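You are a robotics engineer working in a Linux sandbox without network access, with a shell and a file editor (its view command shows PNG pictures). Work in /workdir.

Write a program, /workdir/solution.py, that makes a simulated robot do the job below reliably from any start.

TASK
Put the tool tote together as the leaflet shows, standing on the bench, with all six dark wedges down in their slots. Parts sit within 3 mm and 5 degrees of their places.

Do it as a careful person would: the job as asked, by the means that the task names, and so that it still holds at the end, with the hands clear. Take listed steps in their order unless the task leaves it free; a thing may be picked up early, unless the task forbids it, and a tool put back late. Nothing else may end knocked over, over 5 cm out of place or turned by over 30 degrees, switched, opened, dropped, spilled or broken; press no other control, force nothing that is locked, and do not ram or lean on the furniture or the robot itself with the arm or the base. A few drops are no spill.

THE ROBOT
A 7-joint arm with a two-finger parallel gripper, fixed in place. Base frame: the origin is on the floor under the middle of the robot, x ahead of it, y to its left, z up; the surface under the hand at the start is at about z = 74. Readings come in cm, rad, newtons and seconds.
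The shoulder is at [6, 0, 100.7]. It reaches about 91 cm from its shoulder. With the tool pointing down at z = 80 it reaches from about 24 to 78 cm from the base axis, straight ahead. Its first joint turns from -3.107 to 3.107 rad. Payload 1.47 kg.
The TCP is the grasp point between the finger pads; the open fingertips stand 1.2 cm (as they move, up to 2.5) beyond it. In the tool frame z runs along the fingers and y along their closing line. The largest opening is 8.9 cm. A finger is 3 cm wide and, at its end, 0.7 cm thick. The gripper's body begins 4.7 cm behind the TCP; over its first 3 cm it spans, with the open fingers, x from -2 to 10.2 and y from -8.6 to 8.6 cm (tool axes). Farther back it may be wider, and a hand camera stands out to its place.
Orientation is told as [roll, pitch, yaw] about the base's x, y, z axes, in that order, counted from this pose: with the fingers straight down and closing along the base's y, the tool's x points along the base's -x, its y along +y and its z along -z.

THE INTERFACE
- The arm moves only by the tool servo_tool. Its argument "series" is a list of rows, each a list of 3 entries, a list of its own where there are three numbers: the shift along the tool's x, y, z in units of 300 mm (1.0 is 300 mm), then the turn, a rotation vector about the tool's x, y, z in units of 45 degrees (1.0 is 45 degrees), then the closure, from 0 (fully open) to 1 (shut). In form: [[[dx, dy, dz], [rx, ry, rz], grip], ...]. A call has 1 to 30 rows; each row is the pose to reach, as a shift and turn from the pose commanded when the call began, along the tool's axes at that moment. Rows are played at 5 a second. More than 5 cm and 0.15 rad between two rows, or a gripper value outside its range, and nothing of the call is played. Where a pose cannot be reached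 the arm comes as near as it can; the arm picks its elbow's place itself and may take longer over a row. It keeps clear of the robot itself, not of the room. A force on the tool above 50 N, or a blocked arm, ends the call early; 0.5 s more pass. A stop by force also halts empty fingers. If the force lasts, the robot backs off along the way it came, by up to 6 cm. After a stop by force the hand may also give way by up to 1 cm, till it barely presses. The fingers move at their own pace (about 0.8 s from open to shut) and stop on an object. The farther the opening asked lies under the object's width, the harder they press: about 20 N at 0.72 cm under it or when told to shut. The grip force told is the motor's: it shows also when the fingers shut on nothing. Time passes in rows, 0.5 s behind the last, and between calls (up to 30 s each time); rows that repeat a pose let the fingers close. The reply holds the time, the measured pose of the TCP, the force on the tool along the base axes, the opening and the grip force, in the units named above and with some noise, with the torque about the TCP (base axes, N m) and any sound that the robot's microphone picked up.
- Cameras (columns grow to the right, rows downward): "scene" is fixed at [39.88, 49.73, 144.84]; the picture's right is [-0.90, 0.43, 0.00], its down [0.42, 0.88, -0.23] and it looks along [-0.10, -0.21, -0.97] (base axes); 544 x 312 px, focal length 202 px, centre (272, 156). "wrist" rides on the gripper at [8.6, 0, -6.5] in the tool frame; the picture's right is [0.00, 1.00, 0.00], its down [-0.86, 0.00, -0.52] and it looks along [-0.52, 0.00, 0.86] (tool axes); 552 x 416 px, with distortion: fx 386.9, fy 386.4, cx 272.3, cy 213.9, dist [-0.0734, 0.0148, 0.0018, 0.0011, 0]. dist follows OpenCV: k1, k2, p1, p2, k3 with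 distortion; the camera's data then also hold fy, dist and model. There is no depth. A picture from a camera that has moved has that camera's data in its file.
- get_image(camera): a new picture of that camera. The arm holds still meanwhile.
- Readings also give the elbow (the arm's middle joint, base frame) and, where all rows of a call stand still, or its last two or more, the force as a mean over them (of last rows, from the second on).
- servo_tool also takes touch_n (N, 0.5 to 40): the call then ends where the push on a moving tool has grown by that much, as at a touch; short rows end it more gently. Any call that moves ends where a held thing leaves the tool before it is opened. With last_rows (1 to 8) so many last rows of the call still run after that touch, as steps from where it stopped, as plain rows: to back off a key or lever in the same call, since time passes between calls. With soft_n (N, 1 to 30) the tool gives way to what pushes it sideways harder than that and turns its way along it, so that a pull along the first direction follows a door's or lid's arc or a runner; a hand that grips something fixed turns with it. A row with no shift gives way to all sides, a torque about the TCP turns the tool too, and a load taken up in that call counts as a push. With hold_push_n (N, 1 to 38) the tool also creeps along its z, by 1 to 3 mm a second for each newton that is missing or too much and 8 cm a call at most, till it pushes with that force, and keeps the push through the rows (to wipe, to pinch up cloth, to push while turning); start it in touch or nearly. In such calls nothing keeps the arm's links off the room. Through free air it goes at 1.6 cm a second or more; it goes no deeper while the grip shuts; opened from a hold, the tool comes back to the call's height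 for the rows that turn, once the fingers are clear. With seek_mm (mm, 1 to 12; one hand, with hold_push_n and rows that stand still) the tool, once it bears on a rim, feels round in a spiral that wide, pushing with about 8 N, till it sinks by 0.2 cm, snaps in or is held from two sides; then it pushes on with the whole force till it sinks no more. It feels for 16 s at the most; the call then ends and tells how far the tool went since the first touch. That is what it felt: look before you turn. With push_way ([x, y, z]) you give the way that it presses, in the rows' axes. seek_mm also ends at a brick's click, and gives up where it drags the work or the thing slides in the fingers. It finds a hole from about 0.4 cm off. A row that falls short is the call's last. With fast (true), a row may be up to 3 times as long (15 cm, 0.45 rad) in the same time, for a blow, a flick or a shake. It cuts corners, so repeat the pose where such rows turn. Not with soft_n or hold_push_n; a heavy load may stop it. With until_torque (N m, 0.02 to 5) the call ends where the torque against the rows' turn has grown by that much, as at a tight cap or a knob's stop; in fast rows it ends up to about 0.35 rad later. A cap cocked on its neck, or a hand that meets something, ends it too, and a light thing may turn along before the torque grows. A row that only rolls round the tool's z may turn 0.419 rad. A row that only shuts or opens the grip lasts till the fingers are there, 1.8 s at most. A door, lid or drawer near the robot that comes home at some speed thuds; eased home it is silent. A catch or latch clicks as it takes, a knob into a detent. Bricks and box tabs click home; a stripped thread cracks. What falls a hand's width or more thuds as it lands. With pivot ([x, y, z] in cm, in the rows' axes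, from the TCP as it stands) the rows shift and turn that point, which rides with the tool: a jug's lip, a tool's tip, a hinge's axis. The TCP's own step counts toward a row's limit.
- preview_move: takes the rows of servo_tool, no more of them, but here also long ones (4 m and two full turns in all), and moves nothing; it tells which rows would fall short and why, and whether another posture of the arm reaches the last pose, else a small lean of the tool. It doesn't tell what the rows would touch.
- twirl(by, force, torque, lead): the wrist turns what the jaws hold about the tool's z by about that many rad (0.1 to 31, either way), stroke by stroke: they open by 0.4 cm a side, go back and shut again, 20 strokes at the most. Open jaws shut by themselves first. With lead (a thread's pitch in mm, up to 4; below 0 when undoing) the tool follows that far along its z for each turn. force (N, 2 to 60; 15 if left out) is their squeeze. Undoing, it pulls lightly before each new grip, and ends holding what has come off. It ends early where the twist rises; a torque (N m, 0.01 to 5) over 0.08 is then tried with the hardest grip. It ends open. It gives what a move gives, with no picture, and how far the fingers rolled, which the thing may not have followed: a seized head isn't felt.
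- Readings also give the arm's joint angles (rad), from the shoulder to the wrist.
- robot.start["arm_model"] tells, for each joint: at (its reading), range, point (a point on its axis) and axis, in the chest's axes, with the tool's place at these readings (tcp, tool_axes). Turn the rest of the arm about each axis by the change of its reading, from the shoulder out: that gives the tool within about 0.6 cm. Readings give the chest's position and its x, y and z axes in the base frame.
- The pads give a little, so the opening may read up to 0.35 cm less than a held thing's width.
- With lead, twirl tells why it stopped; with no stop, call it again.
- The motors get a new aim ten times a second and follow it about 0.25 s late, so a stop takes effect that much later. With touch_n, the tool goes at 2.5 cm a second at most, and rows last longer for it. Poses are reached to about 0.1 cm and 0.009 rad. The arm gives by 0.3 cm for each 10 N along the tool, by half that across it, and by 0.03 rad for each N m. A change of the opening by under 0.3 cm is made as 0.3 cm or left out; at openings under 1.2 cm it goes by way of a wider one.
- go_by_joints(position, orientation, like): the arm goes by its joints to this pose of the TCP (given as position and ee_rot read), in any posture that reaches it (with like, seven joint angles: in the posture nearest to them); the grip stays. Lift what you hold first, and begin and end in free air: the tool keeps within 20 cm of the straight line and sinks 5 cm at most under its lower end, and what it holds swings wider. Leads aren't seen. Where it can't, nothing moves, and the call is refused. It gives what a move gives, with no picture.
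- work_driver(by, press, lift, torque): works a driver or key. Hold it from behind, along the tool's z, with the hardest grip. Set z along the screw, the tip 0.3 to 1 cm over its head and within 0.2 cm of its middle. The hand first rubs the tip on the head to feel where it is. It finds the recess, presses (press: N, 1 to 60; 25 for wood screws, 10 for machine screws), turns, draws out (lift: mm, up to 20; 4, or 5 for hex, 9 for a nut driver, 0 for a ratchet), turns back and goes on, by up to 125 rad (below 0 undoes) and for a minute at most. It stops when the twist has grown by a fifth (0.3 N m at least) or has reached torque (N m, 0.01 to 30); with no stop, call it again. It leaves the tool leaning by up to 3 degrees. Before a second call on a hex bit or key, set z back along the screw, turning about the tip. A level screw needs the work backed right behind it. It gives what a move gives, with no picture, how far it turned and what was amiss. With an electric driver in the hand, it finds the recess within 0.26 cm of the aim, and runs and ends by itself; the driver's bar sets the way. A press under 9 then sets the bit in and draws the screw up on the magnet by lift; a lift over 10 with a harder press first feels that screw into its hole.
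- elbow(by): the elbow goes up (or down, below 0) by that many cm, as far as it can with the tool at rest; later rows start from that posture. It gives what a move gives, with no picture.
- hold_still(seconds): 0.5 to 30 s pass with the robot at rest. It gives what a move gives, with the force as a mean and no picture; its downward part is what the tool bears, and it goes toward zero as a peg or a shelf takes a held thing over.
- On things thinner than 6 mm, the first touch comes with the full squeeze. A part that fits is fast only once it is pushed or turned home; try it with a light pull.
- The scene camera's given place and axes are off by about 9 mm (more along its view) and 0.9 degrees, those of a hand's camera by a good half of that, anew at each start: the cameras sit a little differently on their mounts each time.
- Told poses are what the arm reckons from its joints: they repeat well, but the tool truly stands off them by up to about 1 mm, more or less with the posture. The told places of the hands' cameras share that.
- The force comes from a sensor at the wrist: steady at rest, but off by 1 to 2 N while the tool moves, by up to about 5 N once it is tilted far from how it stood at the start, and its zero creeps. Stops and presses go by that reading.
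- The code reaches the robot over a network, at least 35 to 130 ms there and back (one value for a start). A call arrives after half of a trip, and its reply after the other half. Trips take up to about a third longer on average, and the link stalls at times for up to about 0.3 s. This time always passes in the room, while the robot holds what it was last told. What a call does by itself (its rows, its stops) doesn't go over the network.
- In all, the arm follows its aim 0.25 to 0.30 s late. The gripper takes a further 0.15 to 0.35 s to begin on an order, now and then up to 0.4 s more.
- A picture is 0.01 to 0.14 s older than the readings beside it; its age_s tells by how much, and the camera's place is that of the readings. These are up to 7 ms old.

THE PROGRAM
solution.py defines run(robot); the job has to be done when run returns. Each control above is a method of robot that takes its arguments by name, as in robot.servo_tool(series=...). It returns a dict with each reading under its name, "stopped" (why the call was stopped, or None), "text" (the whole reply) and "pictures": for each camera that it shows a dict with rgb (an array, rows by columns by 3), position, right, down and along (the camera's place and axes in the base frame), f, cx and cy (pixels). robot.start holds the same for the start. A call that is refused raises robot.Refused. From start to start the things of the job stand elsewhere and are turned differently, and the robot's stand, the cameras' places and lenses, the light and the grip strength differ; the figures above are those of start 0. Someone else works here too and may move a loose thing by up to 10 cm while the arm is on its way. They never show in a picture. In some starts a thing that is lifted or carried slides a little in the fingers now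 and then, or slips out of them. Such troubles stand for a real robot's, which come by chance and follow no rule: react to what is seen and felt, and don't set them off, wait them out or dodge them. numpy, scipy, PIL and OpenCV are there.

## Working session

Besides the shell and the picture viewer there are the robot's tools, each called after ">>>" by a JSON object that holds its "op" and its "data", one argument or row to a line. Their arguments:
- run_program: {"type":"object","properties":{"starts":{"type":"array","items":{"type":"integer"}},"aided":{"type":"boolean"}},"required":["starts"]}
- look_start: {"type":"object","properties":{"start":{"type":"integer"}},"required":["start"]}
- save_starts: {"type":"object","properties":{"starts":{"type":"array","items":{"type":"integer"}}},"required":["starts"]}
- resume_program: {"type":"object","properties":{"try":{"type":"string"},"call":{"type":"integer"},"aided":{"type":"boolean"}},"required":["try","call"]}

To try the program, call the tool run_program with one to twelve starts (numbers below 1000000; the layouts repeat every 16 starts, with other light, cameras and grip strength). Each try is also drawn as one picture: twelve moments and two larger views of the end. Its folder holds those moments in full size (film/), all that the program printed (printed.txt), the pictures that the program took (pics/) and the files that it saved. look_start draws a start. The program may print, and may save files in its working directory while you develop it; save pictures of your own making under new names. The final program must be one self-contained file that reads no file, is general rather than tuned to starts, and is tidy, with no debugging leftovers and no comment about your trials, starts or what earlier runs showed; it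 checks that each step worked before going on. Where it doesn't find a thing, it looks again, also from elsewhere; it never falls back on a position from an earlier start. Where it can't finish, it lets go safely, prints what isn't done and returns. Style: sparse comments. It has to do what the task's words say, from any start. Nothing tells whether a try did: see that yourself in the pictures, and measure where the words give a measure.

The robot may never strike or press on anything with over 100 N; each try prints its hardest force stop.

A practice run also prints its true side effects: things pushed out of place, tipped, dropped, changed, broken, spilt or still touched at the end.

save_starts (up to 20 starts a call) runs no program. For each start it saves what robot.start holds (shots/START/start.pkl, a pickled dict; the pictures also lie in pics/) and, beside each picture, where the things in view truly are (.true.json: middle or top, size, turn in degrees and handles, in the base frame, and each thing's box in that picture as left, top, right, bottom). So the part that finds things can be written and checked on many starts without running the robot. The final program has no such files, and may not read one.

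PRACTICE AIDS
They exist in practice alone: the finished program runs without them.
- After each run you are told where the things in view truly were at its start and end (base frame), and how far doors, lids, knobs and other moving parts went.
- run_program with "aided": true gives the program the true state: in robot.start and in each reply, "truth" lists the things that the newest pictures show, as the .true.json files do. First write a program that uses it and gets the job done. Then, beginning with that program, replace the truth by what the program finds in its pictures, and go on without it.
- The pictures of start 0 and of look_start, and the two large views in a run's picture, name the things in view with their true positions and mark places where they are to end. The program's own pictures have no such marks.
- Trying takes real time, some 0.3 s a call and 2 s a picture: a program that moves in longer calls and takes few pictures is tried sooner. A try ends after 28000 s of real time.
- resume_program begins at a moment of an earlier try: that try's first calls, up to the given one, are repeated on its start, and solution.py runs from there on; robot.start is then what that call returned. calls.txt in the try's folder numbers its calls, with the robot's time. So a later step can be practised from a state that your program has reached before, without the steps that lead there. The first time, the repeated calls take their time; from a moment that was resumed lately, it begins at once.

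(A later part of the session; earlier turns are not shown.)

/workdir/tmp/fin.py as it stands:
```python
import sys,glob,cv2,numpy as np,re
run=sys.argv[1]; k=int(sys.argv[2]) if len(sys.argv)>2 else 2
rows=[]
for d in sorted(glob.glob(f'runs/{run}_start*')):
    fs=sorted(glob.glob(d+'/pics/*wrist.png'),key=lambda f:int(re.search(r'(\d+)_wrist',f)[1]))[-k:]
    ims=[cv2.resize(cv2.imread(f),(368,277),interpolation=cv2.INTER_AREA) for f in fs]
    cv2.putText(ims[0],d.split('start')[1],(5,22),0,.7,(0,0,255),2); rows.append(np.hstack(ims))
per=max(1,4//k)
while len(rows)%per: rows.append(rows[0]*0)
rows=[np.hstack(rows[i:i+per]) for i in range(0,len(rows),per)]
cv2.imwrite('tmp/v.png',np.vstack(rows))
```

View /workdir/tmp/v.png

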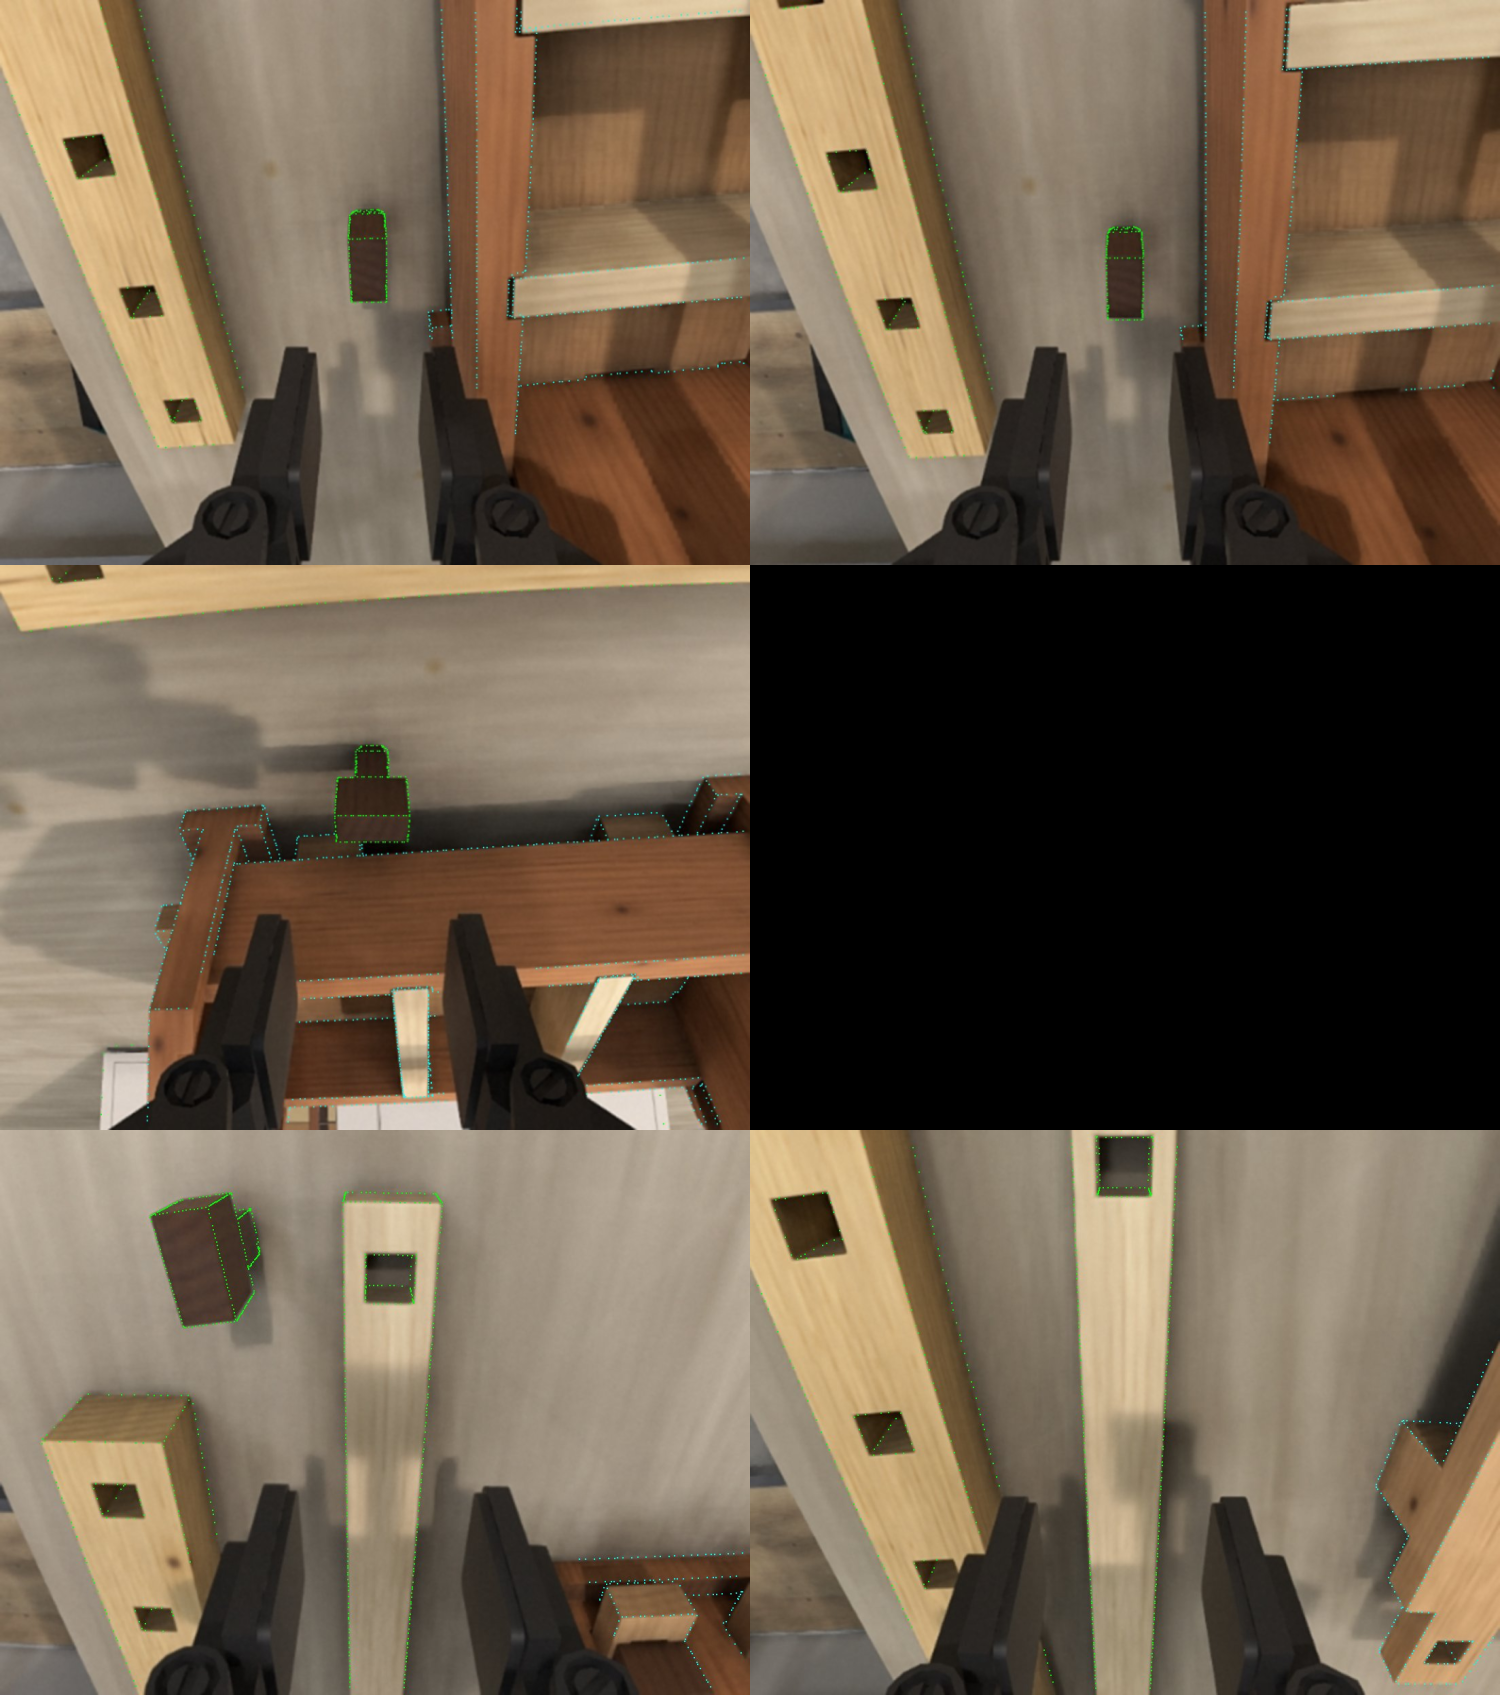

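>>> {"op": "run_program", "data": {
  "starts": [292,293,294,295,296,297,298,299,300,301,302,303]
}}

```text
start 292: the program ran to its end; ended at 1686 s after 915 calls; force stops 0; side effects: none; picture: runs/041_start292/film.png
truly, at the start (base frame, cm): tote bottom middle [43.8, 39.4, 76.0], turned -65.0 degrees; tote end middle [30.3, 53.0, 82.2], turned -47.0 degrees; tote end middle [67.0, 20.7, 82.2], turned 131.0 degrees; grooved side middle [25.3, 57.3, 76.7], turned 58.0 degrees; grooved side middle [74.0, 17.6, 76.7], turned 43.0 degrees; tote divider middle [9.0, 47.8, 76.0], turned 63.0 degrees; tote divider middle [55.0, 10.8, 76.0], turned -137.0 degrees; handle bar middle [28.1, 29.2, 74.8], turned 141.0 degrees; tusk wedge middle [13.1, 32.5, 76.1], turned 177.0 degrees; tusk wedge middle [17.6, 44.2, 76.1], turned 76.0 degrees; tusk wedge middle [30.7, 34.4, 76.1], turned 61.0 degrees; tusk wedge middle [35.6, 29.7, 76.1], turned 93.0 degrees; tusk wedge middle [45.8, 19.4, 76.1], turned -152.0 degrees; tusk wedge middle [47.8, 0.9, 76.1], turned -156.0 degrees; key stand middle [29.1, 19.2, 75.4], turned -45.0 degrees
truly, at the end (base frame, cm): tote bottom middle [44.2, 37.8, 76.0], turned -58.0 degrees; tote end middle [38.4, 46.9, 82.2], turned -58.0 degrees; tote end middle [49.9, 28.6, 82.2], turned 122.0 degrees; grooved side middle [48.9, 40.7, 79.3], turned 122.0 degrees; grooved side middle [39.4, 34.7, 79.3], turned -58.0 degrees; tote divider middle [42.4, 40.6, 80.0], turned 32.0 degrees; tote divider middle [46.0, 34.9, 80.0], turned -148.0 degrees; handle bar middle [44.1, 37.8, 88.2], turned 122.0 degrees; tusk wedge middle [37.7, 48.0, 88.9], turned -58.0 degrees; tusk wedge middle [35.6, 46.7,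 77.9], turned 122.0 degrees; tusk wedge middle [40.0, 49.4, 77.9], turned -58.0 degrees; leaflet middle [61.1, 57.5, 87.3], turned -38.0 degrees; key stand middle [29.1, 19.2, 75.4], turned -45.0 degrees
Trying again: things have moved.
Trying again: the side has slid in the fingers.
Trying again: the wedge slipped out.
The tote is assembled.
seated 13 cpu 235

start 293: the program ran to its end; ended at 1569 s after 852 calls; force stops 0; side effects: none; picture: runs/041_start293/film.png
truly, at the start (base frame, cm): tote bottom middle [46.0, 29.0, 76.0], turned -45.0 degrees; tote end middle [31.3, 47.1, 82.2], turned -57.0 degrees; tote end middle [62.0, 17.2, 82.2], turned 143.0 degrees; grooved side middle [22.0, 49.2, 76.7], turned 48.0 degrees; grooved side middle [74.8, 16.2, 76.7], turned 44.0 degrees; tote divider middle [17.9, 52.4, 76.0], turned 59.0 degrees; tote divider middle [63.0, -4.2, 76.0], turned 30.0 degrees; handle bar middle [37.3, 18.5, 74.8], turned -47.0 degrees; tusk wedge middle [31.0, 38.0, 76.1], turned 1.0 degrees; tusk wedge middle [45.9, 39.3, 76.1], turned 51.0 degrees; tusk wedge middle [58.4, 34.9, 76.1], turned 145.0 degrees; tusk wedge middle [15.4, 37.5, 76.1], turned 146.0 degrees; tusk wedge middle [45.9, 17.2, 76.1], turned 92.0 degrees; tusk wedge middle [54.2, 1.4, 76.1], turned -127.0 degrees; key stand middle [32.7, 15.7, 75.4], turned -45.0 degrees
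truly, at the end (base frame, cm): tote bottom middle [45.6, 29.0, 76.0], turned -46.0 degrees; tote end middle [38.1, 36.7, 82.2], turned -45.0 degrees; tote end middle [53.0, 21.2, 82.2], turned 133.0 degrees; grooved side middle [41.5, 25.1, 79.3], turned -46.0 degrees; grooved side middle [49.8, 32.7, 79.3], turned 134.0 degrees; tote divider middle [43.3, 31.4, 80.0], turned 43.0 degrees; tote divider middle [48.0, 26.4, 80.0], turned 43.0 degrees; handle bar middle [45.5, 29.0, 88.2], turned -46.0 degrees; tusk wedge middle [35.3, 35.9, 77.9], turned 134.0 degrees; tusk wedge middle [39.1, 39.5, 77.9], turned 135.0 degrees; tusk wedge middle [37.1, 37.8, 88.9], turned 134.0 degrees; tusk wedge middle [53.9, 20.3, 88.9], turned -46.0 degrees; leaflet middle [63.3, 54.5, 87.3], turned -44.0 degrees; key stand middle [32.7, 15.7, 75.4], turned -45.0 degrees
The tote is assembled.
seated 13 cpu 282

start 294: the program ran to its end; ended at 1737 s after 907 calls; force stops 0; side effects: none; picture: runs/041_start294/film.png
truly, at the start (base frame, cm): tote bottom middle [47.2, 5.7, 76.0], turned -91.0 degrees; tote end middle [55.4, 27.7, 82.2], turned -77.0 degrees; tote end middle [56.8, -15.5, 82.2], turned 96.0 degrees; grooved side middle [49.3, 35.7, 76.7], turned 1.0 degrees; grooved side middle [38.9, -29.5, 76.7], turned -9.0 degrees; tote divider middle [56.3, 3.4, 76.0], turned 82.0 degrees; tote divider middle [71.4, -31.3, 76.0], turned 35.0 degrees; handle bar middle [36.8, -0.7, 74.8], turned -90.0 degrees; tusk wedge middle [31.8, 33.1, 76.1], turned 127.0 degrees; tusk wedge middle [24.6, -2.7, 76.1], turned 43.0 degrees; tusk wedge middle [58.7, 12.5, 76.1], turned -35.0 degrees; tusk wedge middle [39.1, 24.6, 76.1], turned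 142.0 degrees; tusk wedge middle [32.4, 27.1, 76.1], turned 64.0 degrees; tusk wedge middle [41.0, -15.1, 76.1], turned 135.0 degrees; key stand middle [29.2, 3.0, 75.4], turned -90.0 degrees; leaflet middle [74.4, 13.3, 87.3], turned -91.0 degrees
truly, at the end (base frame, cm): tote bottom middle [47.2, 5.7, 76.0], turned -92.0 degrees; tote end middle [47.5, 16.5, 82.2], turned -91.0 degrees; tote end middle [46.8, -5.1, 82.2], turned 89.0 degrees; grooved side middle [52.8, 5.6, 79.3], turned 88.0 degrees; grooved side middle [41.5, 5.8, 79.3], turned -92.0 degrees; tote divider middle [47.1, 2.3, 80.0], turned -1.0 degrees; tote divider middle [47.3, 9.1, 80.0], turned 179.0 degrees; handle bar middle [47.1, 5.7, 88.2], turned 88.0 degrees; tusk wedge middle [47.5, 17.8, 88.9], turned 88.0 degrees; tusk wedge middle [49.4, -6.5, 77.9], turned -91.0 degrees; tusk wedge middle [46.8, -6.4, 88.9], turned -91.0 degrees; tusk wedge middle [44.2, -6.4, 77.9], turned 88.0 degrees; leaflet middle [74.4, 13.3, 87.3], turned -91.0 degrees; key stand middle [29.2, 3.0, 75.4], turned -90.0 degrees
Trying again: the wedge slipped out.
Trying again: the side has slid in the fingers.
Trying again: things have moved.
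The tote is assembled.
seated 13 cpu 184

start 295: the program ran to its end; ended at 1615 s after 841 calls; force stops 0; side effects: none; picture: runs/041_start295/film.png
truly, at the start (base frame, cm): tote bottom middle [49.3, 42.3, 76.0], turned -49.0 degrees; tote end middle [24.8, 57.6, 82.2], turned -38.0 degrees; tote end middle [70.0, 31.8, 82.2], turned 139.0 degrees; grooved side middle [28.4, 69.8, 76.7], turned 44.0 degrees; grooved side middle [74.2, 26.5, 76.7], turned 57.0 degrees; tote divider middle [35.4, 43.4, 76.0], turned -40.0 degrees; tote divider middle [60.2, 17.7, 76.0], turned -69.0 degrees; handle bar middle [32.9, 31.8, 74.8], turned -46.0 degrees; tusk wedge middle [26.6, 44.2, 76.1], turned -58.0 degrees; tusk wedge middle [19.6, 44.8, 76.1], turned 128.0 degrees; tusk wedge middle [9.8, 57.5, 76.1], turned -118.0 degrees; tusk wedge middle [46.9, 30.6, 76.1], turned 16.0 degrees; tusk wedge middle [40.2, 33.4, 76.1], turned -48.0 degrees; tusk wedge middle [49.8, 15.6, 76.1], turned 12.0 degrees; key stand middle [29.1, 26.3, 75.4], turned -45.0 degrees
truly, at the end (base frame, cm): tote bottom middle [49.7, 42.0, 76.0], turned -49.0 degrees; tote end middle [42.6, 50.2, 82.2], turned -49.0 degrees; grooved side middle [45.4, 38.4, 79.3], turned -49.0 degrees; grooved side middle [53.9, 45.7, 79.3], turned 131.0 degrees; tote divider middle [47.5, 44.6, 80.0], turned -139.0 degrees; tote divider middle [51.9, 39.5, 80.0], turned -139.0 degrees; handle bar middle [49.6, 42.1, 88.2], turned -49.0 degrees; tusk wedge middle [39.8, 49.5, 77.9], turned -49.0 degrees; tusk wedge middle [43.7, 52.9, 77.9], turned 131.0 degrees; tusk wedge middle [41.7, 51.2, 88.9], turned -49.0 degrees; leaflet middle [60.5, 58.3, 87.3],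 turned -45.0 degrees; key stand middle [29.1, 26.3, 75.4], turned -45.0 degrees
The tote is assembled.
seated 13 cpu 205

start 296: the program ran to its end; ended at 1407 s after 749 calls; force stops 0; side effects: none; picture: runs/041_start296/film.png
truly, at the start (base frame, cm): tote bottom middle [51.7, 41.2, 76.0], turned 110.0 degrees; tote end middle [36.0, 53.1, 82.2], turned -47.0 degrees; tote end middle [72.7, 21.8, 82.2], turned 135.0 degrees; grooved side middle [33.9, 59.7, 76.7], turned 50.0 degrees; grooved side middle [72.3, 13.2, 76.7], turned 43.0 degrees; tote divider middle [28.3, 61.6, 76.0], turned -154.0 degrees; tote divider middle [70.6, 0.0, 76.0], turned -88.0 degrees; handle bar middle [46.4, 24.8, 74.8], turned -50.0 degrees; tusk wedge middle [55.1, 9.4, 76.1], turned -169.0 degrees; tusk wedge middle [61.8, 12.3, 76.1], turned -22.0 degrees; tusk wedge middle [30.8, 41.4, 76.1], turned -43.0 degrees; tusk wedge middle [60.4, 19.1, 76.1], turned -146.0 degrees; tusk wedge middle [57.4, 4.0, 76.1], turned -135.0 degrees; tusk wedge middle [74.0, 8.1, 76.1], turned 73.0 degrees; key stand middle [39.7, 22.8, 75.4], turned -45.0 degrees
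truly, at the end (base frame, cm): tote bottom middle [51.9, 41.1, 76.0], turned 128.0 degrees; tote end middle [45.3, 49.7, 82.2], turned -52.0 degrees; grooved side middle [56.3, 44.7, 79.3], turned 128.0 degrees; grooved side middle [47.5, 37.7, 79.3], turned -52.0 degrees; tote divider middle [49.9, 43.9, 80.0], turned -142.0 degrees; tote divider middle [54.0, 38.5, 80.0], turned -142.0 degrees; handle bar middle [52.0, 41.1, 88.2], turned -52.0 degrees; tusk wedge middle [42.5, 49.1, 77.9], turned -52.0 degrees; tusk wedge middle [46.6, 52.3, 77.9], turned -52.0 degrees; tusk wedge middle [44.6, 50.7, 88.9], turned 128.0 degrees; leaflet middle [77.5, 49.4, 87.3], turned -40.0 degrees; key stand middle [39.7, 22.8, 75.4], turned -45.0 degrees
The tote is assembled.
seated 13 cpu 220

start 297: the program ran to its end; ended at 1481 s after 790 calls; force stops 0; side effects: none; picture: runs/041_start297/film.png
truly, at the start (base frame, cm): tote bottom middle [53.1, -9.2, 76.0], turned 117.0 degrees; tote end middle [51.0, 15.3, 82.2], turned -89.0 degrees; tote end middle [51.0, -30.4, 82.2], turned 108.0 degrees; grooved side middle [38.1, 23.0, 76.7], turned -4.0 degrees; grooved side middle [54.0, -39.4, 76.7], turned -1.0 degrees; tote divider middle [47.5, 9.4, 76.0], turned 14.0 degrees; tote divider middle [50.8, -43.9, 76.0], turned 16.0 degrees; handle bar middle [38.6, -20.0, 74.8], turned -91.0 degrees; tusk wedge middle [32.8, 15.0, 76.1], turned -46.0 degrees; tusk wedge middle [39.1, 9.6, 76.1], turned 137.0 degrees; tusk wedge middle [28.5, -35.9, 76.1], turned 124.0 degrees; tusk wedge middle [34.1, -18.4, 76.1], turned -144.0 degrees; tusk wedge middle [34.3, 10.5, 76.1], turned 82.0 degrees; tusk wedge middle [35.5, -44.8, 76.1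], turned -35.0 degrees; key stand middle [29.2, -7.0, 75.4], turned -90.0 degrees; leaflet middle [77.9, -10.4, 87.3], turned -91.0 degrees
truly, at the end (base frame, cm): tote bottom middle [52.6, -9.5, 76.0], turned 108.0 degrees; tote end middle [49.3, 0.8, 82.2], turned -72.0 degrees; tote end middle [56.0, -19.7, 82.2], turned 107.0 degrees; grooved side middle [47.3, -11.2, 79.3], turned -72.0 degrees; grooved side middle [58.0, -7.6, 79.2], turned 108.0 degrees; tote divider middle [51.5, -6.2, 80.0], turned 19.0 degrees; tote divider middle [53.7, -12.6, 80.0], turned 19.0 degrees; handle bar middle [52.7, -9.5, 88.2], turned 108.0 degrees; tusk wedge middle [48.9, 2.0, 88.9], turned 108.0 degrees; tusk wedge middle [53.9, -21.8, 77.9], turned 108.0 degrees; tusk wedge middle [58.9, -20.2, 77.9], turned 107.0 degrees; tusk wedge middle [56.4, -21.0, 88.9], turned -73.0 degrees; leaflet middle [77.9, -10.4, 87.3], turned -91.0 degrees; key stand middle [29.2, -7.0, 75.4], turned -90.0 degrees
The tote is assembled.
seated 13 cpu 258

start 298: the program ran to its end; ended at 3069 s after 1305 calls; force stops 0; side effects: none; picture: runs/041_start298/film.png
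truly, at the start (base frame, cm): tote bottom middle [39.9, 39.6, 76.0], turned -37.0 degrees; tote end middle [27.4, 57.5, 82.2], turned -15.0 degrees; tote end middle [59.8, 31.9, 82.2], turned 143.0 degrees; grooved side middle [28.2, 71.8, 76.7], turned 33.0 degrees; grooved side middle [57.4, 16.5, 76.7], turned 34.0 degrees; tote divider middle [13.6, 60.6, 76.0], turned -28.0 degrees; tote divider middle [83.4, 26.7, 76.0], turned 77.0 degrees; handle bar middle [29.5, 35.5, 74.8], turned -45.0 degrees; tusk wedge middle [37.9, 61.5, 76.1], turned 36.0 degrees; tusk wedge middle [41.0, 11.7, 76.1], turned 127.0 degrees; tusk wedge middle [54.3, 42.1, 76.1], turned -14.0 degrees; tusk wedge middle [38.7, 15.5, 76.1], turned -136.0 degrees; key stand middle [25.6, 29.9, 75.4], turned -45.0 degrees
truly, at the end (base frame, cm): tote bottom middle [39.8, 39.5, 76.0], turned -38.0 degrees; tote end middle [31.3, 46.1, 82.2], turned -38.0 degrees; tote end middle [48.3, 32.9, 82.2], turned 143.0 degrees; grooved side middle [43.3, 43.9, 79.3], turned 142.0 degrees; grooved side middle [36.4, 35.1, 79.3], turned -38.0 degrees; tote divider middle [37.2, 41.6, 80.0], turned 52.0 degrees; tote divider middle [42.5, 37.4, 80.0], turned 52.0 degrees; handle bar middle [39.8, 39.5, 88.2], turned 142.0 degrees; tusk wedge middle [31.9, 49.0, 77.9], turned -38.0 degrees; tusk wedge middle [30.2, 46.9, 88.9], turned -38.0 degrees; key stand middle [25.6, 29.9, 75.4], turned -45.0 degrees; leaflet middle [59.7, 62.0, 87.3], turned -40.0 degrees
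Trying again: no grip on the handle bar.
Trying again: the handle bar slipped out.
Trying again: the wedge slipped out.
The tote is assembled.
seated 13 cpu 629

start 299: the program ran to its end; ended at 2161 s after 1119 calls; force stops 0; side effects: none; picture: runs/041_start299/film.png
truly, at the start (base frame, cm): tote bottom middle [41.5, 33.1, 76.0], turned -48.0 degrees; tote end middle [32.5, 58.5, 82.2], turned -51.0 degrees; tote end middle [58.9, 22.2, 82.2], turned 121.0 degrees; grooved side middle [27.2, 61.8, 76.7], turned 44.0 degrees; grooved side middle [66.1, 15.3, 76.7], turned 56.0 degrees; tote divider middle [16.8, 41.3, 76.0], turned 2.0 degrees; tote divider middle [79.0, 8.4, 76.0], turned 115.0 degrees; handle bar middle [34.3, 24.9, 74.8], turned -43.0 degrees; tusk wedge middle [25.8, 16.3, 76.1], turned 106.0 degrees; tusk wedge middle [45.9, 49.2, 76.1], turned 161.0 degrees; tusk wedge middle [47.8, 12.0, 76.1], turned 39.0 degrees; tusk wedge middle [42.2, 45.1, 76.1], turned -154.0 degrees; tusk wedge middle [50.9, 7.7, 76.1], turned -90.0 degrees; tusk wedge middle [21.8, 20.3, 76.1], turned 82.0 degrees; key stand middle [29.1, 19.2, 75.4], turned -45.0 degrees
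truly, at the end (base frame, cm): tote bottom middle [41.0, 33.1, 76.0], turned -49.0 degrees; tote end middle [34.0, 41.2, 82.2], turned -49.0 degrees; tote end middle [48.1, 24.9, 82.2], turned 131.0 degrees; grooved side middle [36.9, 29.3, 79.3], turned -49.0 degrees; grooved side middle [45.4, 36.6, 79.3], turned 131.0 degrees; tote divider middle [38.9, 35.5, 80.0], turned 41.0 degrees; tote divider middle [43.4, 30.4, 80.0], turned -139.0 degrees; handle bar middle [41.1, 33.0, 88.2], turned 131.0 degrees; tusk wedge middle [33.2, 42.2, 88.9], turned 131.0 degrees; tusk wedge middle [35.1, 43.9, 77.9], turned -49.0 degrees; tusk wedge middle [49.0, 23.9, 88.9], turned -49.0 degrees; tusk wedge middle [31.2, 40.6, 77.9], turned -49.0 degrees; key stand middle [29.1, 19.2, 75.4], turned -45.0 degrees; leaflet middle [60.9, 58.4, 87.3], turned -46.0 degrees
Trying again: the handle bar slipped out.
Trying again: the side slipped out.
Trying again: the divider has slid in the fingers.
Trying again: the divider has slid in the fingers.
Trying again: the divider has slid in the fingers.
Trying again: things have moved.
The tote is assembled.
seated 13 cpu 305

start 300: the program ran to its end; ended at 1377 s after 728 calls; force stops 0; side effects: none; picture: runs/041_start300/film.png
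truly, at the start (base frame, cm): tote bottom middle [44.9, 37.1, 76.0], turned 123.0 degrees; tote end middle [25.6, 51.9, 82.2], turned -51.0 degrees; tote end middle [55.5, 13.3, 82.2], turned 125.0 degrees; grooved side middle [21.8, 54.9, 76.7], turned 45.0 degrees; grooved side middle [64.1, 10.9, 76.7], turned 43.0 degrees; tote divider middle [21.8, 64.0, 76.0], turned -135.0 degrees; tote divider middle [74.2, 2.4, 76.0], turned 180.0 degrees; handle bar middle [34.0, 30.9, 74.8], turned -52.0 degrees; tusk wedge middle [14.3, 38.6, 76.1], turned -133.0 degrees; tusk wedge middle [24.0, 17.5, 76.1], turned 175.0 degrees; tusk wedge middle [44.4, 15.3, 76.1], turned 126.0 degrees; tusk wedge middle [45.0, 1.4, 76.1], turned 143.0 degrees; tusk wedge middle [66.3, 19.5, 76.1], turned -77.0 degrees; tusk wedge middle [51.0, 0.6, 76.1], turned -144.0 degrees; key stand middle [29.1, 19.2, 75.4], turned -45.0 degrees; leaflet middle [55.6, 58.6, 87.3], turned -37.0 degrees
truly, at the end (base frame, cm): tote bottom middle [44.7, 37.4, 76.0], turned 124.0 degrees; tote end middle [38.7, 46.4, 82.2], turned -56.0 degrees; tote end middle [50.7, 28.4, 82.2], turned 124.0 degrees; grooved side middle [49.4, 40.5, 79.3], turned 124.0 degrees; grooved side middle [40.0, 34.2, 79.3], turned -56.0 degrees; tote divider middle [42.9, 40.2, 80.0], turned -146.0 degrees; tote divider middle [46.6, 34.5, 80.0], turned -146.0 degrees; handle bar middle [44.7, 37.4, 88.2], turned -56.0 degrees; tusk wedge middle [38.0, 47.5, 88.9], turned 124.0 degrees; tusk wedge middle [49.2, 25.9, 77.9], turned 124.0 degrees; tusk wedge middle [51.4, 27.3, 88.9], turned 124.0 degrees; tusk wedge middle [53.6, 28.7, 77.9], turned 124.0 degrees; leaflet middle [55.6, 58.6, 87.3], turned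 -37.0 degrees; key stand middle [29.1, 19.2, 75.4], turned -45.0 degrees
The tote is assembled.
seated 13 cpu 197

start 301: the program ran to its end; ended at 1806 s after 919 calls; force stops 0; side effects: none; picture: runs/041_start301/film.png
truly, at the start (base frame, cm): tote bottom middle [47.1, 32.6, 76.0], turned 134.0 degrees; tote end middle [32.1, 47.3, 82.2], turned -56.0 degrees; tote end middle [62.6, 21.7, 82.2], turned 123.0 degrees; grooved side middle [21.8, 59.8, 76.7], turned 64.0 degrees; grooved side middle [70.0, 18.3, 76.7], turned 42.0 degrees; tote divider middle [15.8, 40.7, 76.0], turned 134.0 degrees; tote divider middle [79.4, 11.5, 76.0], turned -8.0 degrees; handle bar middle [34.1, 24.2, 74.8], turned -45.0 degrees; tusk wedge middle [12.8, 37.0, 76.1], turned 73.0 degrees; tusk wedge middle [47.5, 10.7, 76.1], turned -26.0 degrees; tusk wedge middle [56.4, 11.4, 76.1], turned -75.0 degrees; tusk wedge middle [57.0, 35.0, 76.1], turned -83.0 degrees; tusk wedge middle [41.3, 26.5, 76.1], turned 30.0 degrees; tusk wedge middle [30.6, 35.5, 76.1], turned 113.0 degrees; key stand middle [29.1, 19.2, 75.4], turned -45.0 degrees; leaflet middle [57.5, 55.9, 87.3], turned -48.0 degrees
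truly, at the end (base frame, cm): tote bottom middle [47.2, 32.1, 76.0], turned 134.0 degrees; tote end middle [39.7, 39.9, 82.2], turned -45.0 degrees; tote end middle [54.7, 24.3, 82.2], turned 134.0 degrees; grooved side middle [43.3, 28.1, 79.3], turned -46.0 degrees; grooved side middle [51.4, 35.9, 79.3], turned 134.0 degrees; tote divider middle [45.0, 34.5, 80.0], turned -136.0 degrees; tote divider middle [49.7, 29.6, 80.0], turned -136.0 degrees; handle bar middle [47.2, 32.1, 88.2], turned -46.0 degrees; tusk wedge middle [38.8, 40.8, 88.9], turned 134.0 degrees; tusk wedge middle [40.7, 42.6, 77.9], turned -45.0 degrees; leaflet middle [57.5, 55.9, 87.3], turned -48.0 degrees; key stand middle [29.1, 19.2, 75.4], turned -45.0 degrees
Trying again: the wedge slipped out.
Trying again: the side has slid in the fingers.
Trying again: the handle bar sticks.
Trying again: things have moved.
Trying again: things have moved.
The tote is assembled.
seated 13 cpu 276

start 302: the program ran to its end; ended at 1495 s after 827 calls; force stops 0; side effects: none; picture: runs/041_start302/film.png
truly, at the start (base frame, cm): tote bottom middle [46.8, 26.7, 76.0], turned 136.0 degrees; tote end middle [38.6, 53.4, 82.2], turned -39.0 degrees; tote end middle [61.6, 11.8, 82.2], turned 126.0 degrees; grooved side middle [30.0, 54.0, 76.7], turned 51.0 degrees; grooved side middle [68.1, 7.3, 76.7], turned 30.0 degrees; tote divider middle [14.8, 42.5, 76.0], turned 100.0 degrees; tote divider middle [51.7, 6.8, 76.0], turned 137.0 degrees; handle bar middle [56.3, 34.6, 74.8], turned 133.0 degrees; tusk wedge middle [44.1, 9.3, 76.1], turned 178.0 degrees; tusk wedge middle [29.3, 39.6, 76.1], turned -73.0 degrees; tusk wedge middle [33.6, 25.7, 76.1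], turned -41.0 degrees; tusk wedge middle [17.8, 27.2, 76.1], turned -49.0 degrees; tusk wedge middle [36.3, 19.3, 76.1], turned 169.0 degrees; tusk wedge middle [43.8, 16.8, 76.1], turned 41.0 degrees; key stand middle [32.7, 15.7, 75.4], turned -45.0 degrees
truly, at the end (base frame, cm): tote bottom middle [46.3, 26.9, 76.0], turned 136.0 degrees; tote end middle [38.4, 34.3, 82.2], turned -43.0 degrees; tote end middle [54.1, 19.4, 82.2], turned 136.0 degrees; grooved side middle [42.5, 22.8, 79.3], turned -44.0 degrees; grooved side middle [50.3, 30.9, 79.3], turned 136.0 degrees; tote divider middle [43.9, 29.2, 80.0], turned 46.0 degrees; tote divider middle [48.8, 24.5, 80.0], turned -134.0 degrees; handle bar middle [46.3, 26.9, 88.2], turned -43.0 degrees; tusk wedge middle [35.7, 33.4, 77.9], turned -43.0 degrees; tusk wedge middle [39.3, 37.2, 77.9], turned -43.0 degrees; tusk wedge middle [37.5, 35.2, 88.9], turned -43.0 degrees; key stand middle [32.7, 15.7, 75.4], turned -45.0 degrees; leaflet middle [69.9, 41.1, 87.3], turned -46.0 degrees
Trying again: the side has slid in the fingers.
The tote is assembled.
seated 13 cpu 180

start 303: the program ran to its end; ended at 1541 s after 818 calls; force stops 0; side effects: none; picture: runs/041_start303/film.png
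truly, at the start (base frame, cm): tote bottom middle [46.8, 38.0, 76.0], turned -43.0 degrees; tote end middle [32.9, 63.9, 82.2], turned -41.0 degrees; tote end middle [57.7, 23.8, 82.2], turned 136.0 degrees; grooved side middle [21.6, 59.4, 76.7], turned 46.0 degrees; grooved side middle [56.6, 12.3, 76.7], turned 59.0 degrees; tote divider middle [34.6, 78.3, 76.0], turned 177.0 degrees; tote divider middle [80.2, 24.8, 76.0], turned 65.0 degrees; handle bar middle [33.3, 33.8, 74.8], turned -47.0 degrees; tusk wedge middle [12.5, 36.4, 76.1], turned 162.0 degrees; tusk wedge middle [9.6, 52.5, 76.1], turned 51.0 degrees; tusk wedge middle [24.4, 56.6, 76.1], turned 16.0 degrees; tusk wedge middle [37.8, 54.0, 76.1], turned 4.0 degrees; tusk wedge middle [16.7, 44.3, 76.1], turned -128.0 degrees; tusk wedge middle [69.0, 9.0, 76.1], turned -97.0 degrees; key stand middle [29.1, 26.3, 75.4], turned -45.0 degrees
truly, at the end (base frame, cm): tote bottom middle [46.9, 37.7, 76.0], turned -43.0 degrees; tote end middle [39.0, 45.1, 82.2], turned -43.0 degrees; tote end middle [54.7, 30.3, 82.2], turned 136.0 degrees; grooved side middle [50.6, 41.9, 79.3], turned 137.0 degrees; grooved side middle [43.0, 33.6, 79.3], turned -43.0 degrees; tote divider middle [44.3, 40.1, 80.0], turned -133.0 degrees; tote divider middle [49.3, 35.5, 80.0], turned 48.0 degrees; handle bar middle [46.9, 37.7, 88.2], turned 137.0 degrees; tusk wedge middle [39.8, 47.9, 77.9], turned 137.0 degrees; tusk wedge middle [55.7, 29.4, 88.9], turned 136.0 degrees; tusk wedge middle [36.2, 44.1, 77.9], turned -43.0 degrees; tusk wedge middle [38.1, 46.0, 88.9], turned -43.0 degrees; leaflet middle [65.2, 53.3, 87.3], turned -47.0 degrees; key stand middle [29.1, 26.3, 75.4], turned -45.0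 degrees
Trying again: the divider slipped out.
The tote is assembled.
seated 13 cpu 209
```

```bash
cd /workdir; for s in 298 299 301; do echo == $s; grep -E 'TROUBLE|find|found|drag|take|set_down|== next' runs/041_start$s/log.txt | cut -c1-110 | awk '/TROUBLE/{p=9} p>0{print; p--}' | head -70; done; python3 tmp/fin.py 041 4; python3 -c "
import cv2; a=cv2.imread('tmp/v.png'); import numpy as np; h=a.shape[0]//2; a=np.hstack([a[:h],a[h:]]); cv2.imwrite('tmp/v.png',cv2.resize(a,None,fx=.62,fy=.62,interpolation=cv2.INTER_AREA))"
```

```text
== 298
 622 TROUBLE no grip on the handle bar
 622 == next handle bar done 10 clock 1148.4 cpu 147
 622 find handle bar [69.4, 17.0, 74.7]
 633   found [66.3, 23.7, 74.7] up [-0.0, -0.0, 1.0]
 633 take handle bar [66.3, 23.7, 74.7] G [-7.5, 0.0, 2.6] tilt 0.0 w 2.4 goal 20.9
 645 TROUBLE the handle bar slipped out
 645 == next handle bar done 10 clock 1206.5 cpu 151
 645 find handle bar [60.9, 22.7, 74.8]
 653   found [64.0, 23.1, 74.7] up [-0.0, -0.0, 1.0]
 653 take handle bar [64.0, 23.1, 74.7] G [-7.5, 0.0, 2.6] tilt 0.0 w 2.4 goal 20.9
 750 == next handle bar done 10 clock 1399.8 cpu 188
 750 take handle bar [23.0, 52.5, 87.1] G [9.0, 0.0, 1.75] tilt 0.1 w 2.4 goal 4.6
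 779 == next handle bar done 10 clock 1453.1 cpu 195
 779 take handle bar [36.4, 42.1, 88.1] G [-7.5, 0.0, 1.75] tilt 0.01 w 2.4 goal 2.6
 876 TROUBLE the wedge slipped out
 876 == next wedge done 12 clock 1642.9 cpu 220
 876 find wedge [28.0, 48.5, 76.0]
 890   found [28.2, 48.5, 75.1] up [-0.0, 1.0, -0.0]
 890 drag wedge [28.2, 48.5, 75.1]
 905 == next wedge done 12 clock 1748.8 cpu 255
 905 find wedge [23.6, 50.4, 75.1]
 916   found [28.0, 48.7, 75.0] up [0.0, 0.94, 0.34]
 916 drag wedge [28.0, 48.7, 75.0]
== 299
  38 TROUBLE the handle bar slipped out
  38 == next end done 0 clock 112.2 cpu 58
  38 find handle bar [36.4, 15.4, 74.9]
  47   found [38.2, 19.4, 74.7] up [-0.0, -0.0, 1.0]
  47 find wedge [47.8, 11.9, 76.0]
  56   found [48.9, 14.4, 74.5] up [-1.0, -0.0, -0.0]
  56 take wedge [42.3, 45.1, 76.0] G [0.6, 0.0, 4.35] tilt 0.0 w 2.4 goal [51.5, 44.0, 73.9]
  63 set_down
  77 == next end done 0 clock 217.0 cpu 75
 416 TROUBLE the side slipped out
 416 == next side done 6 clock 809.3 cpu 137
 416 find side [57.6, 36.3, 76.7]
 426   found [60.4, 33.6, 76.6] up [-0.0, -0.0, 1.0]
 426 take side [60.4, 33.6, 76.6] G [-1.3, 0.0, 4.85] tilt 0.0 w 1.2 goal 0.0
 486 == next side done 7 clock 935.0 cpu 147
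 486 take side [27.2, 62.0, 76.6] G [-1.3, 0.0, 4.85] tilt 0.0 w 1.2 goal 0.0
 546 == next divider done 8 clock 1037.0 cpu 157
 546 take divider [16.8, 41.3, 75.9] G [-0.0, 0.0, 2.85] tilt 0.0 w 1.2 goal 0.0
 557 TROUBLE the divider has slid in the fingers
 558 set_down
 570 == next divider done 8 clock 1090.8 cpu 161
 570 find divider [30.5, 51.5, 75.9]
 579   found [28.5, 49.6, 76.0] up [-0.0, 0.0, 1.0]
 579 take divider [28.5, 49.6, 76.0] G [-0.0, 0.0, 2.85] tilt 0.0 w 1.2 goal 0.0
 590 TROUBLE the divider has slid in the fingers
 591 set_down
 606 == next divider done 8 clock 1178.9 cpu 166
 606 take divider [24.6, 46.8, 75.9] G [-0.0, 0.0, 2.85] tilt 0.0 w 1.2 goal 0.0
 656 == next divider done 9 clock 1249.7 cpu 170
 656 take divider [79.1, 8.4, 75.9] G [0.47, 0.0, 3.14] tilt 0.26 w 1.2 goal [65.0, 11.0, 73.9]
 663 set_down
 677 == next divider done 9 clock 1289.1 cpu 172
 677 take divider [65.1, 11.0, 75.9] G [-0.0, 0.0, 2.85] tilt 0.0 w 1.2 goal 0.0
 686 TROUBLE the divider has slid in the fingers
 687 set_down
 699 == next divider done 9 clock 1330.7 cpu 176
 699 find divider [57.5, 18.5, 75.9]
 708   found [55.4, 16.3, 76.0] up [0.0, 0.0, 1.0]
 708 take divider [55.4, 16.3, 76.0] G [-0.0, 0.0, 2.85] tilt 0.0 w 1.2 goal 0.0
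 756 == next handle bar done 10 clock 1437.5 cpu 185
 756 take handle bar [38.2, 19.4, 74.7] G [-9.0, 0.0, 2.6] tilt 0.0 w 2.4 goal [62.0, 18.5, 73.9]
 762 set_down
 988 TROUBLE things have moved
 988 == next wedge done 12 clock 1856.4 cpu 246
 988 find wedge [57.6, 3.5, 76.0]
 996   found [57.0, 1.3, 74.5] up [-1.0, 0.0, -0.0]
 996 take wedge [57.0, 1.3, 74.5] G [-2.1, 0.0, 3.2] tilt 0.0 w 2.4 goal [57.0, -4.5, 74.5]
1003 set_down
1016 == next wedge done 12 clock 1920.5 cpu 251
1016 take wedge [57.6, -2.5, 74.5] G [-2.09, 0.0, 4.42] tilt 1.05 w 2.4 goal [51.5, 6.5, 73.9]
1024 set_down
== 301
 337 TROUBLE the wedge slipped out
 337 == next wedge done 5 clock 649.5 cpu 102
 337 find wedge [29.5, 41.9, 76.0]
 350   found [28.4, 39.9, 76.0] up [-0.02, 0.01, 1.0]
 350 take wedge [28.4, 39.9, 76.0] G [1.66, 0.0, 4.77] tilt 0.25 w 2.4 goal 0.7
 384 == next side done 6 clock 754.5 cpu 119
 384 take side [70.1, 18.4, 76.6] G [-1.3, 0.0, 4.85] tilt 0.0 w 1.2 goal 0.0
 395 TROUBLE the side has slid in the fingers
 396 set_down
 410 == next side done 6 clock 812.9 cpu 122
 410 take side [29.0, 51.6, 76.6] G [-1.3, 0.0, 4.85] tilt 0.0 w 1.2 goal 0.0
 476 == next side done 7 clock 914.4 cpu 127
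 476 take side [21.7, 59.9, 76.6] G [-1.3, 0.0, 4.85] tilt 0.0 w 1.2 goal 0.0
 534 == next divider done 8 clock 1023.0 cpu 139
 534 take divider [15.8, 40.8, 75.9] G [-0.0, 0.0, 2.85] tilt 0.0 w 1.2 goal 0.0
 584 == next divider done 9 clock 1108.8 cpu 147
 699 TROUBLE the handle bar sticks
 702 == next handle bar done 10 clock 1320.1 cpu 173
 702 find bottom [47.4, 32.0, 75.9]
 718   found [47.4, 32.0, 76.0] up [0.0, -0.0, 1.0]
 718 take handle bar [29.9, 50.1, 88.1] G [7.5, 0.0, 2.25] tilt 0.0 w 2.4 goal 20.9
 723 TROUBLE things have moved
 723 == next handle bar done 10 clock 1410.3 cpu 202
 723 take handle bar [29.9, 49.9, 86.4] G [-7.5, 0.0, 1.75] tilt 0.21 w 2.4 goal 20.9
 727 TROUBLE things have moved
 727 == next handle bar done 10 clock 1421.2 cpu 203
 727 take handle bar [29.9, 49.8, 85.6] G [10.5, 0.0, 1.75] tilt 0.19 w 2.4 goal 4.6
 764 == next handle bar done 10 clock 1493.0 cpu 217
 764 take handle bar [42.6, 36.8, 87.9] G [-0.0, 0.0, 1.75] tilt 0.07 w 2.4 goal 4.6
 777 == next handle bar done 10 clock 1521.8 cpu 229
 777 take handle bar [44.1, 35.2, 87.7] G [-7.5, 0.0, 2.6] tilt 0.06 w 2.4 goal 2.6
 816 == next handle bar done 10 clock 1589.5 cpu 242
 827 == next wedge done 11 clock 1625.2 cpu 254
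```

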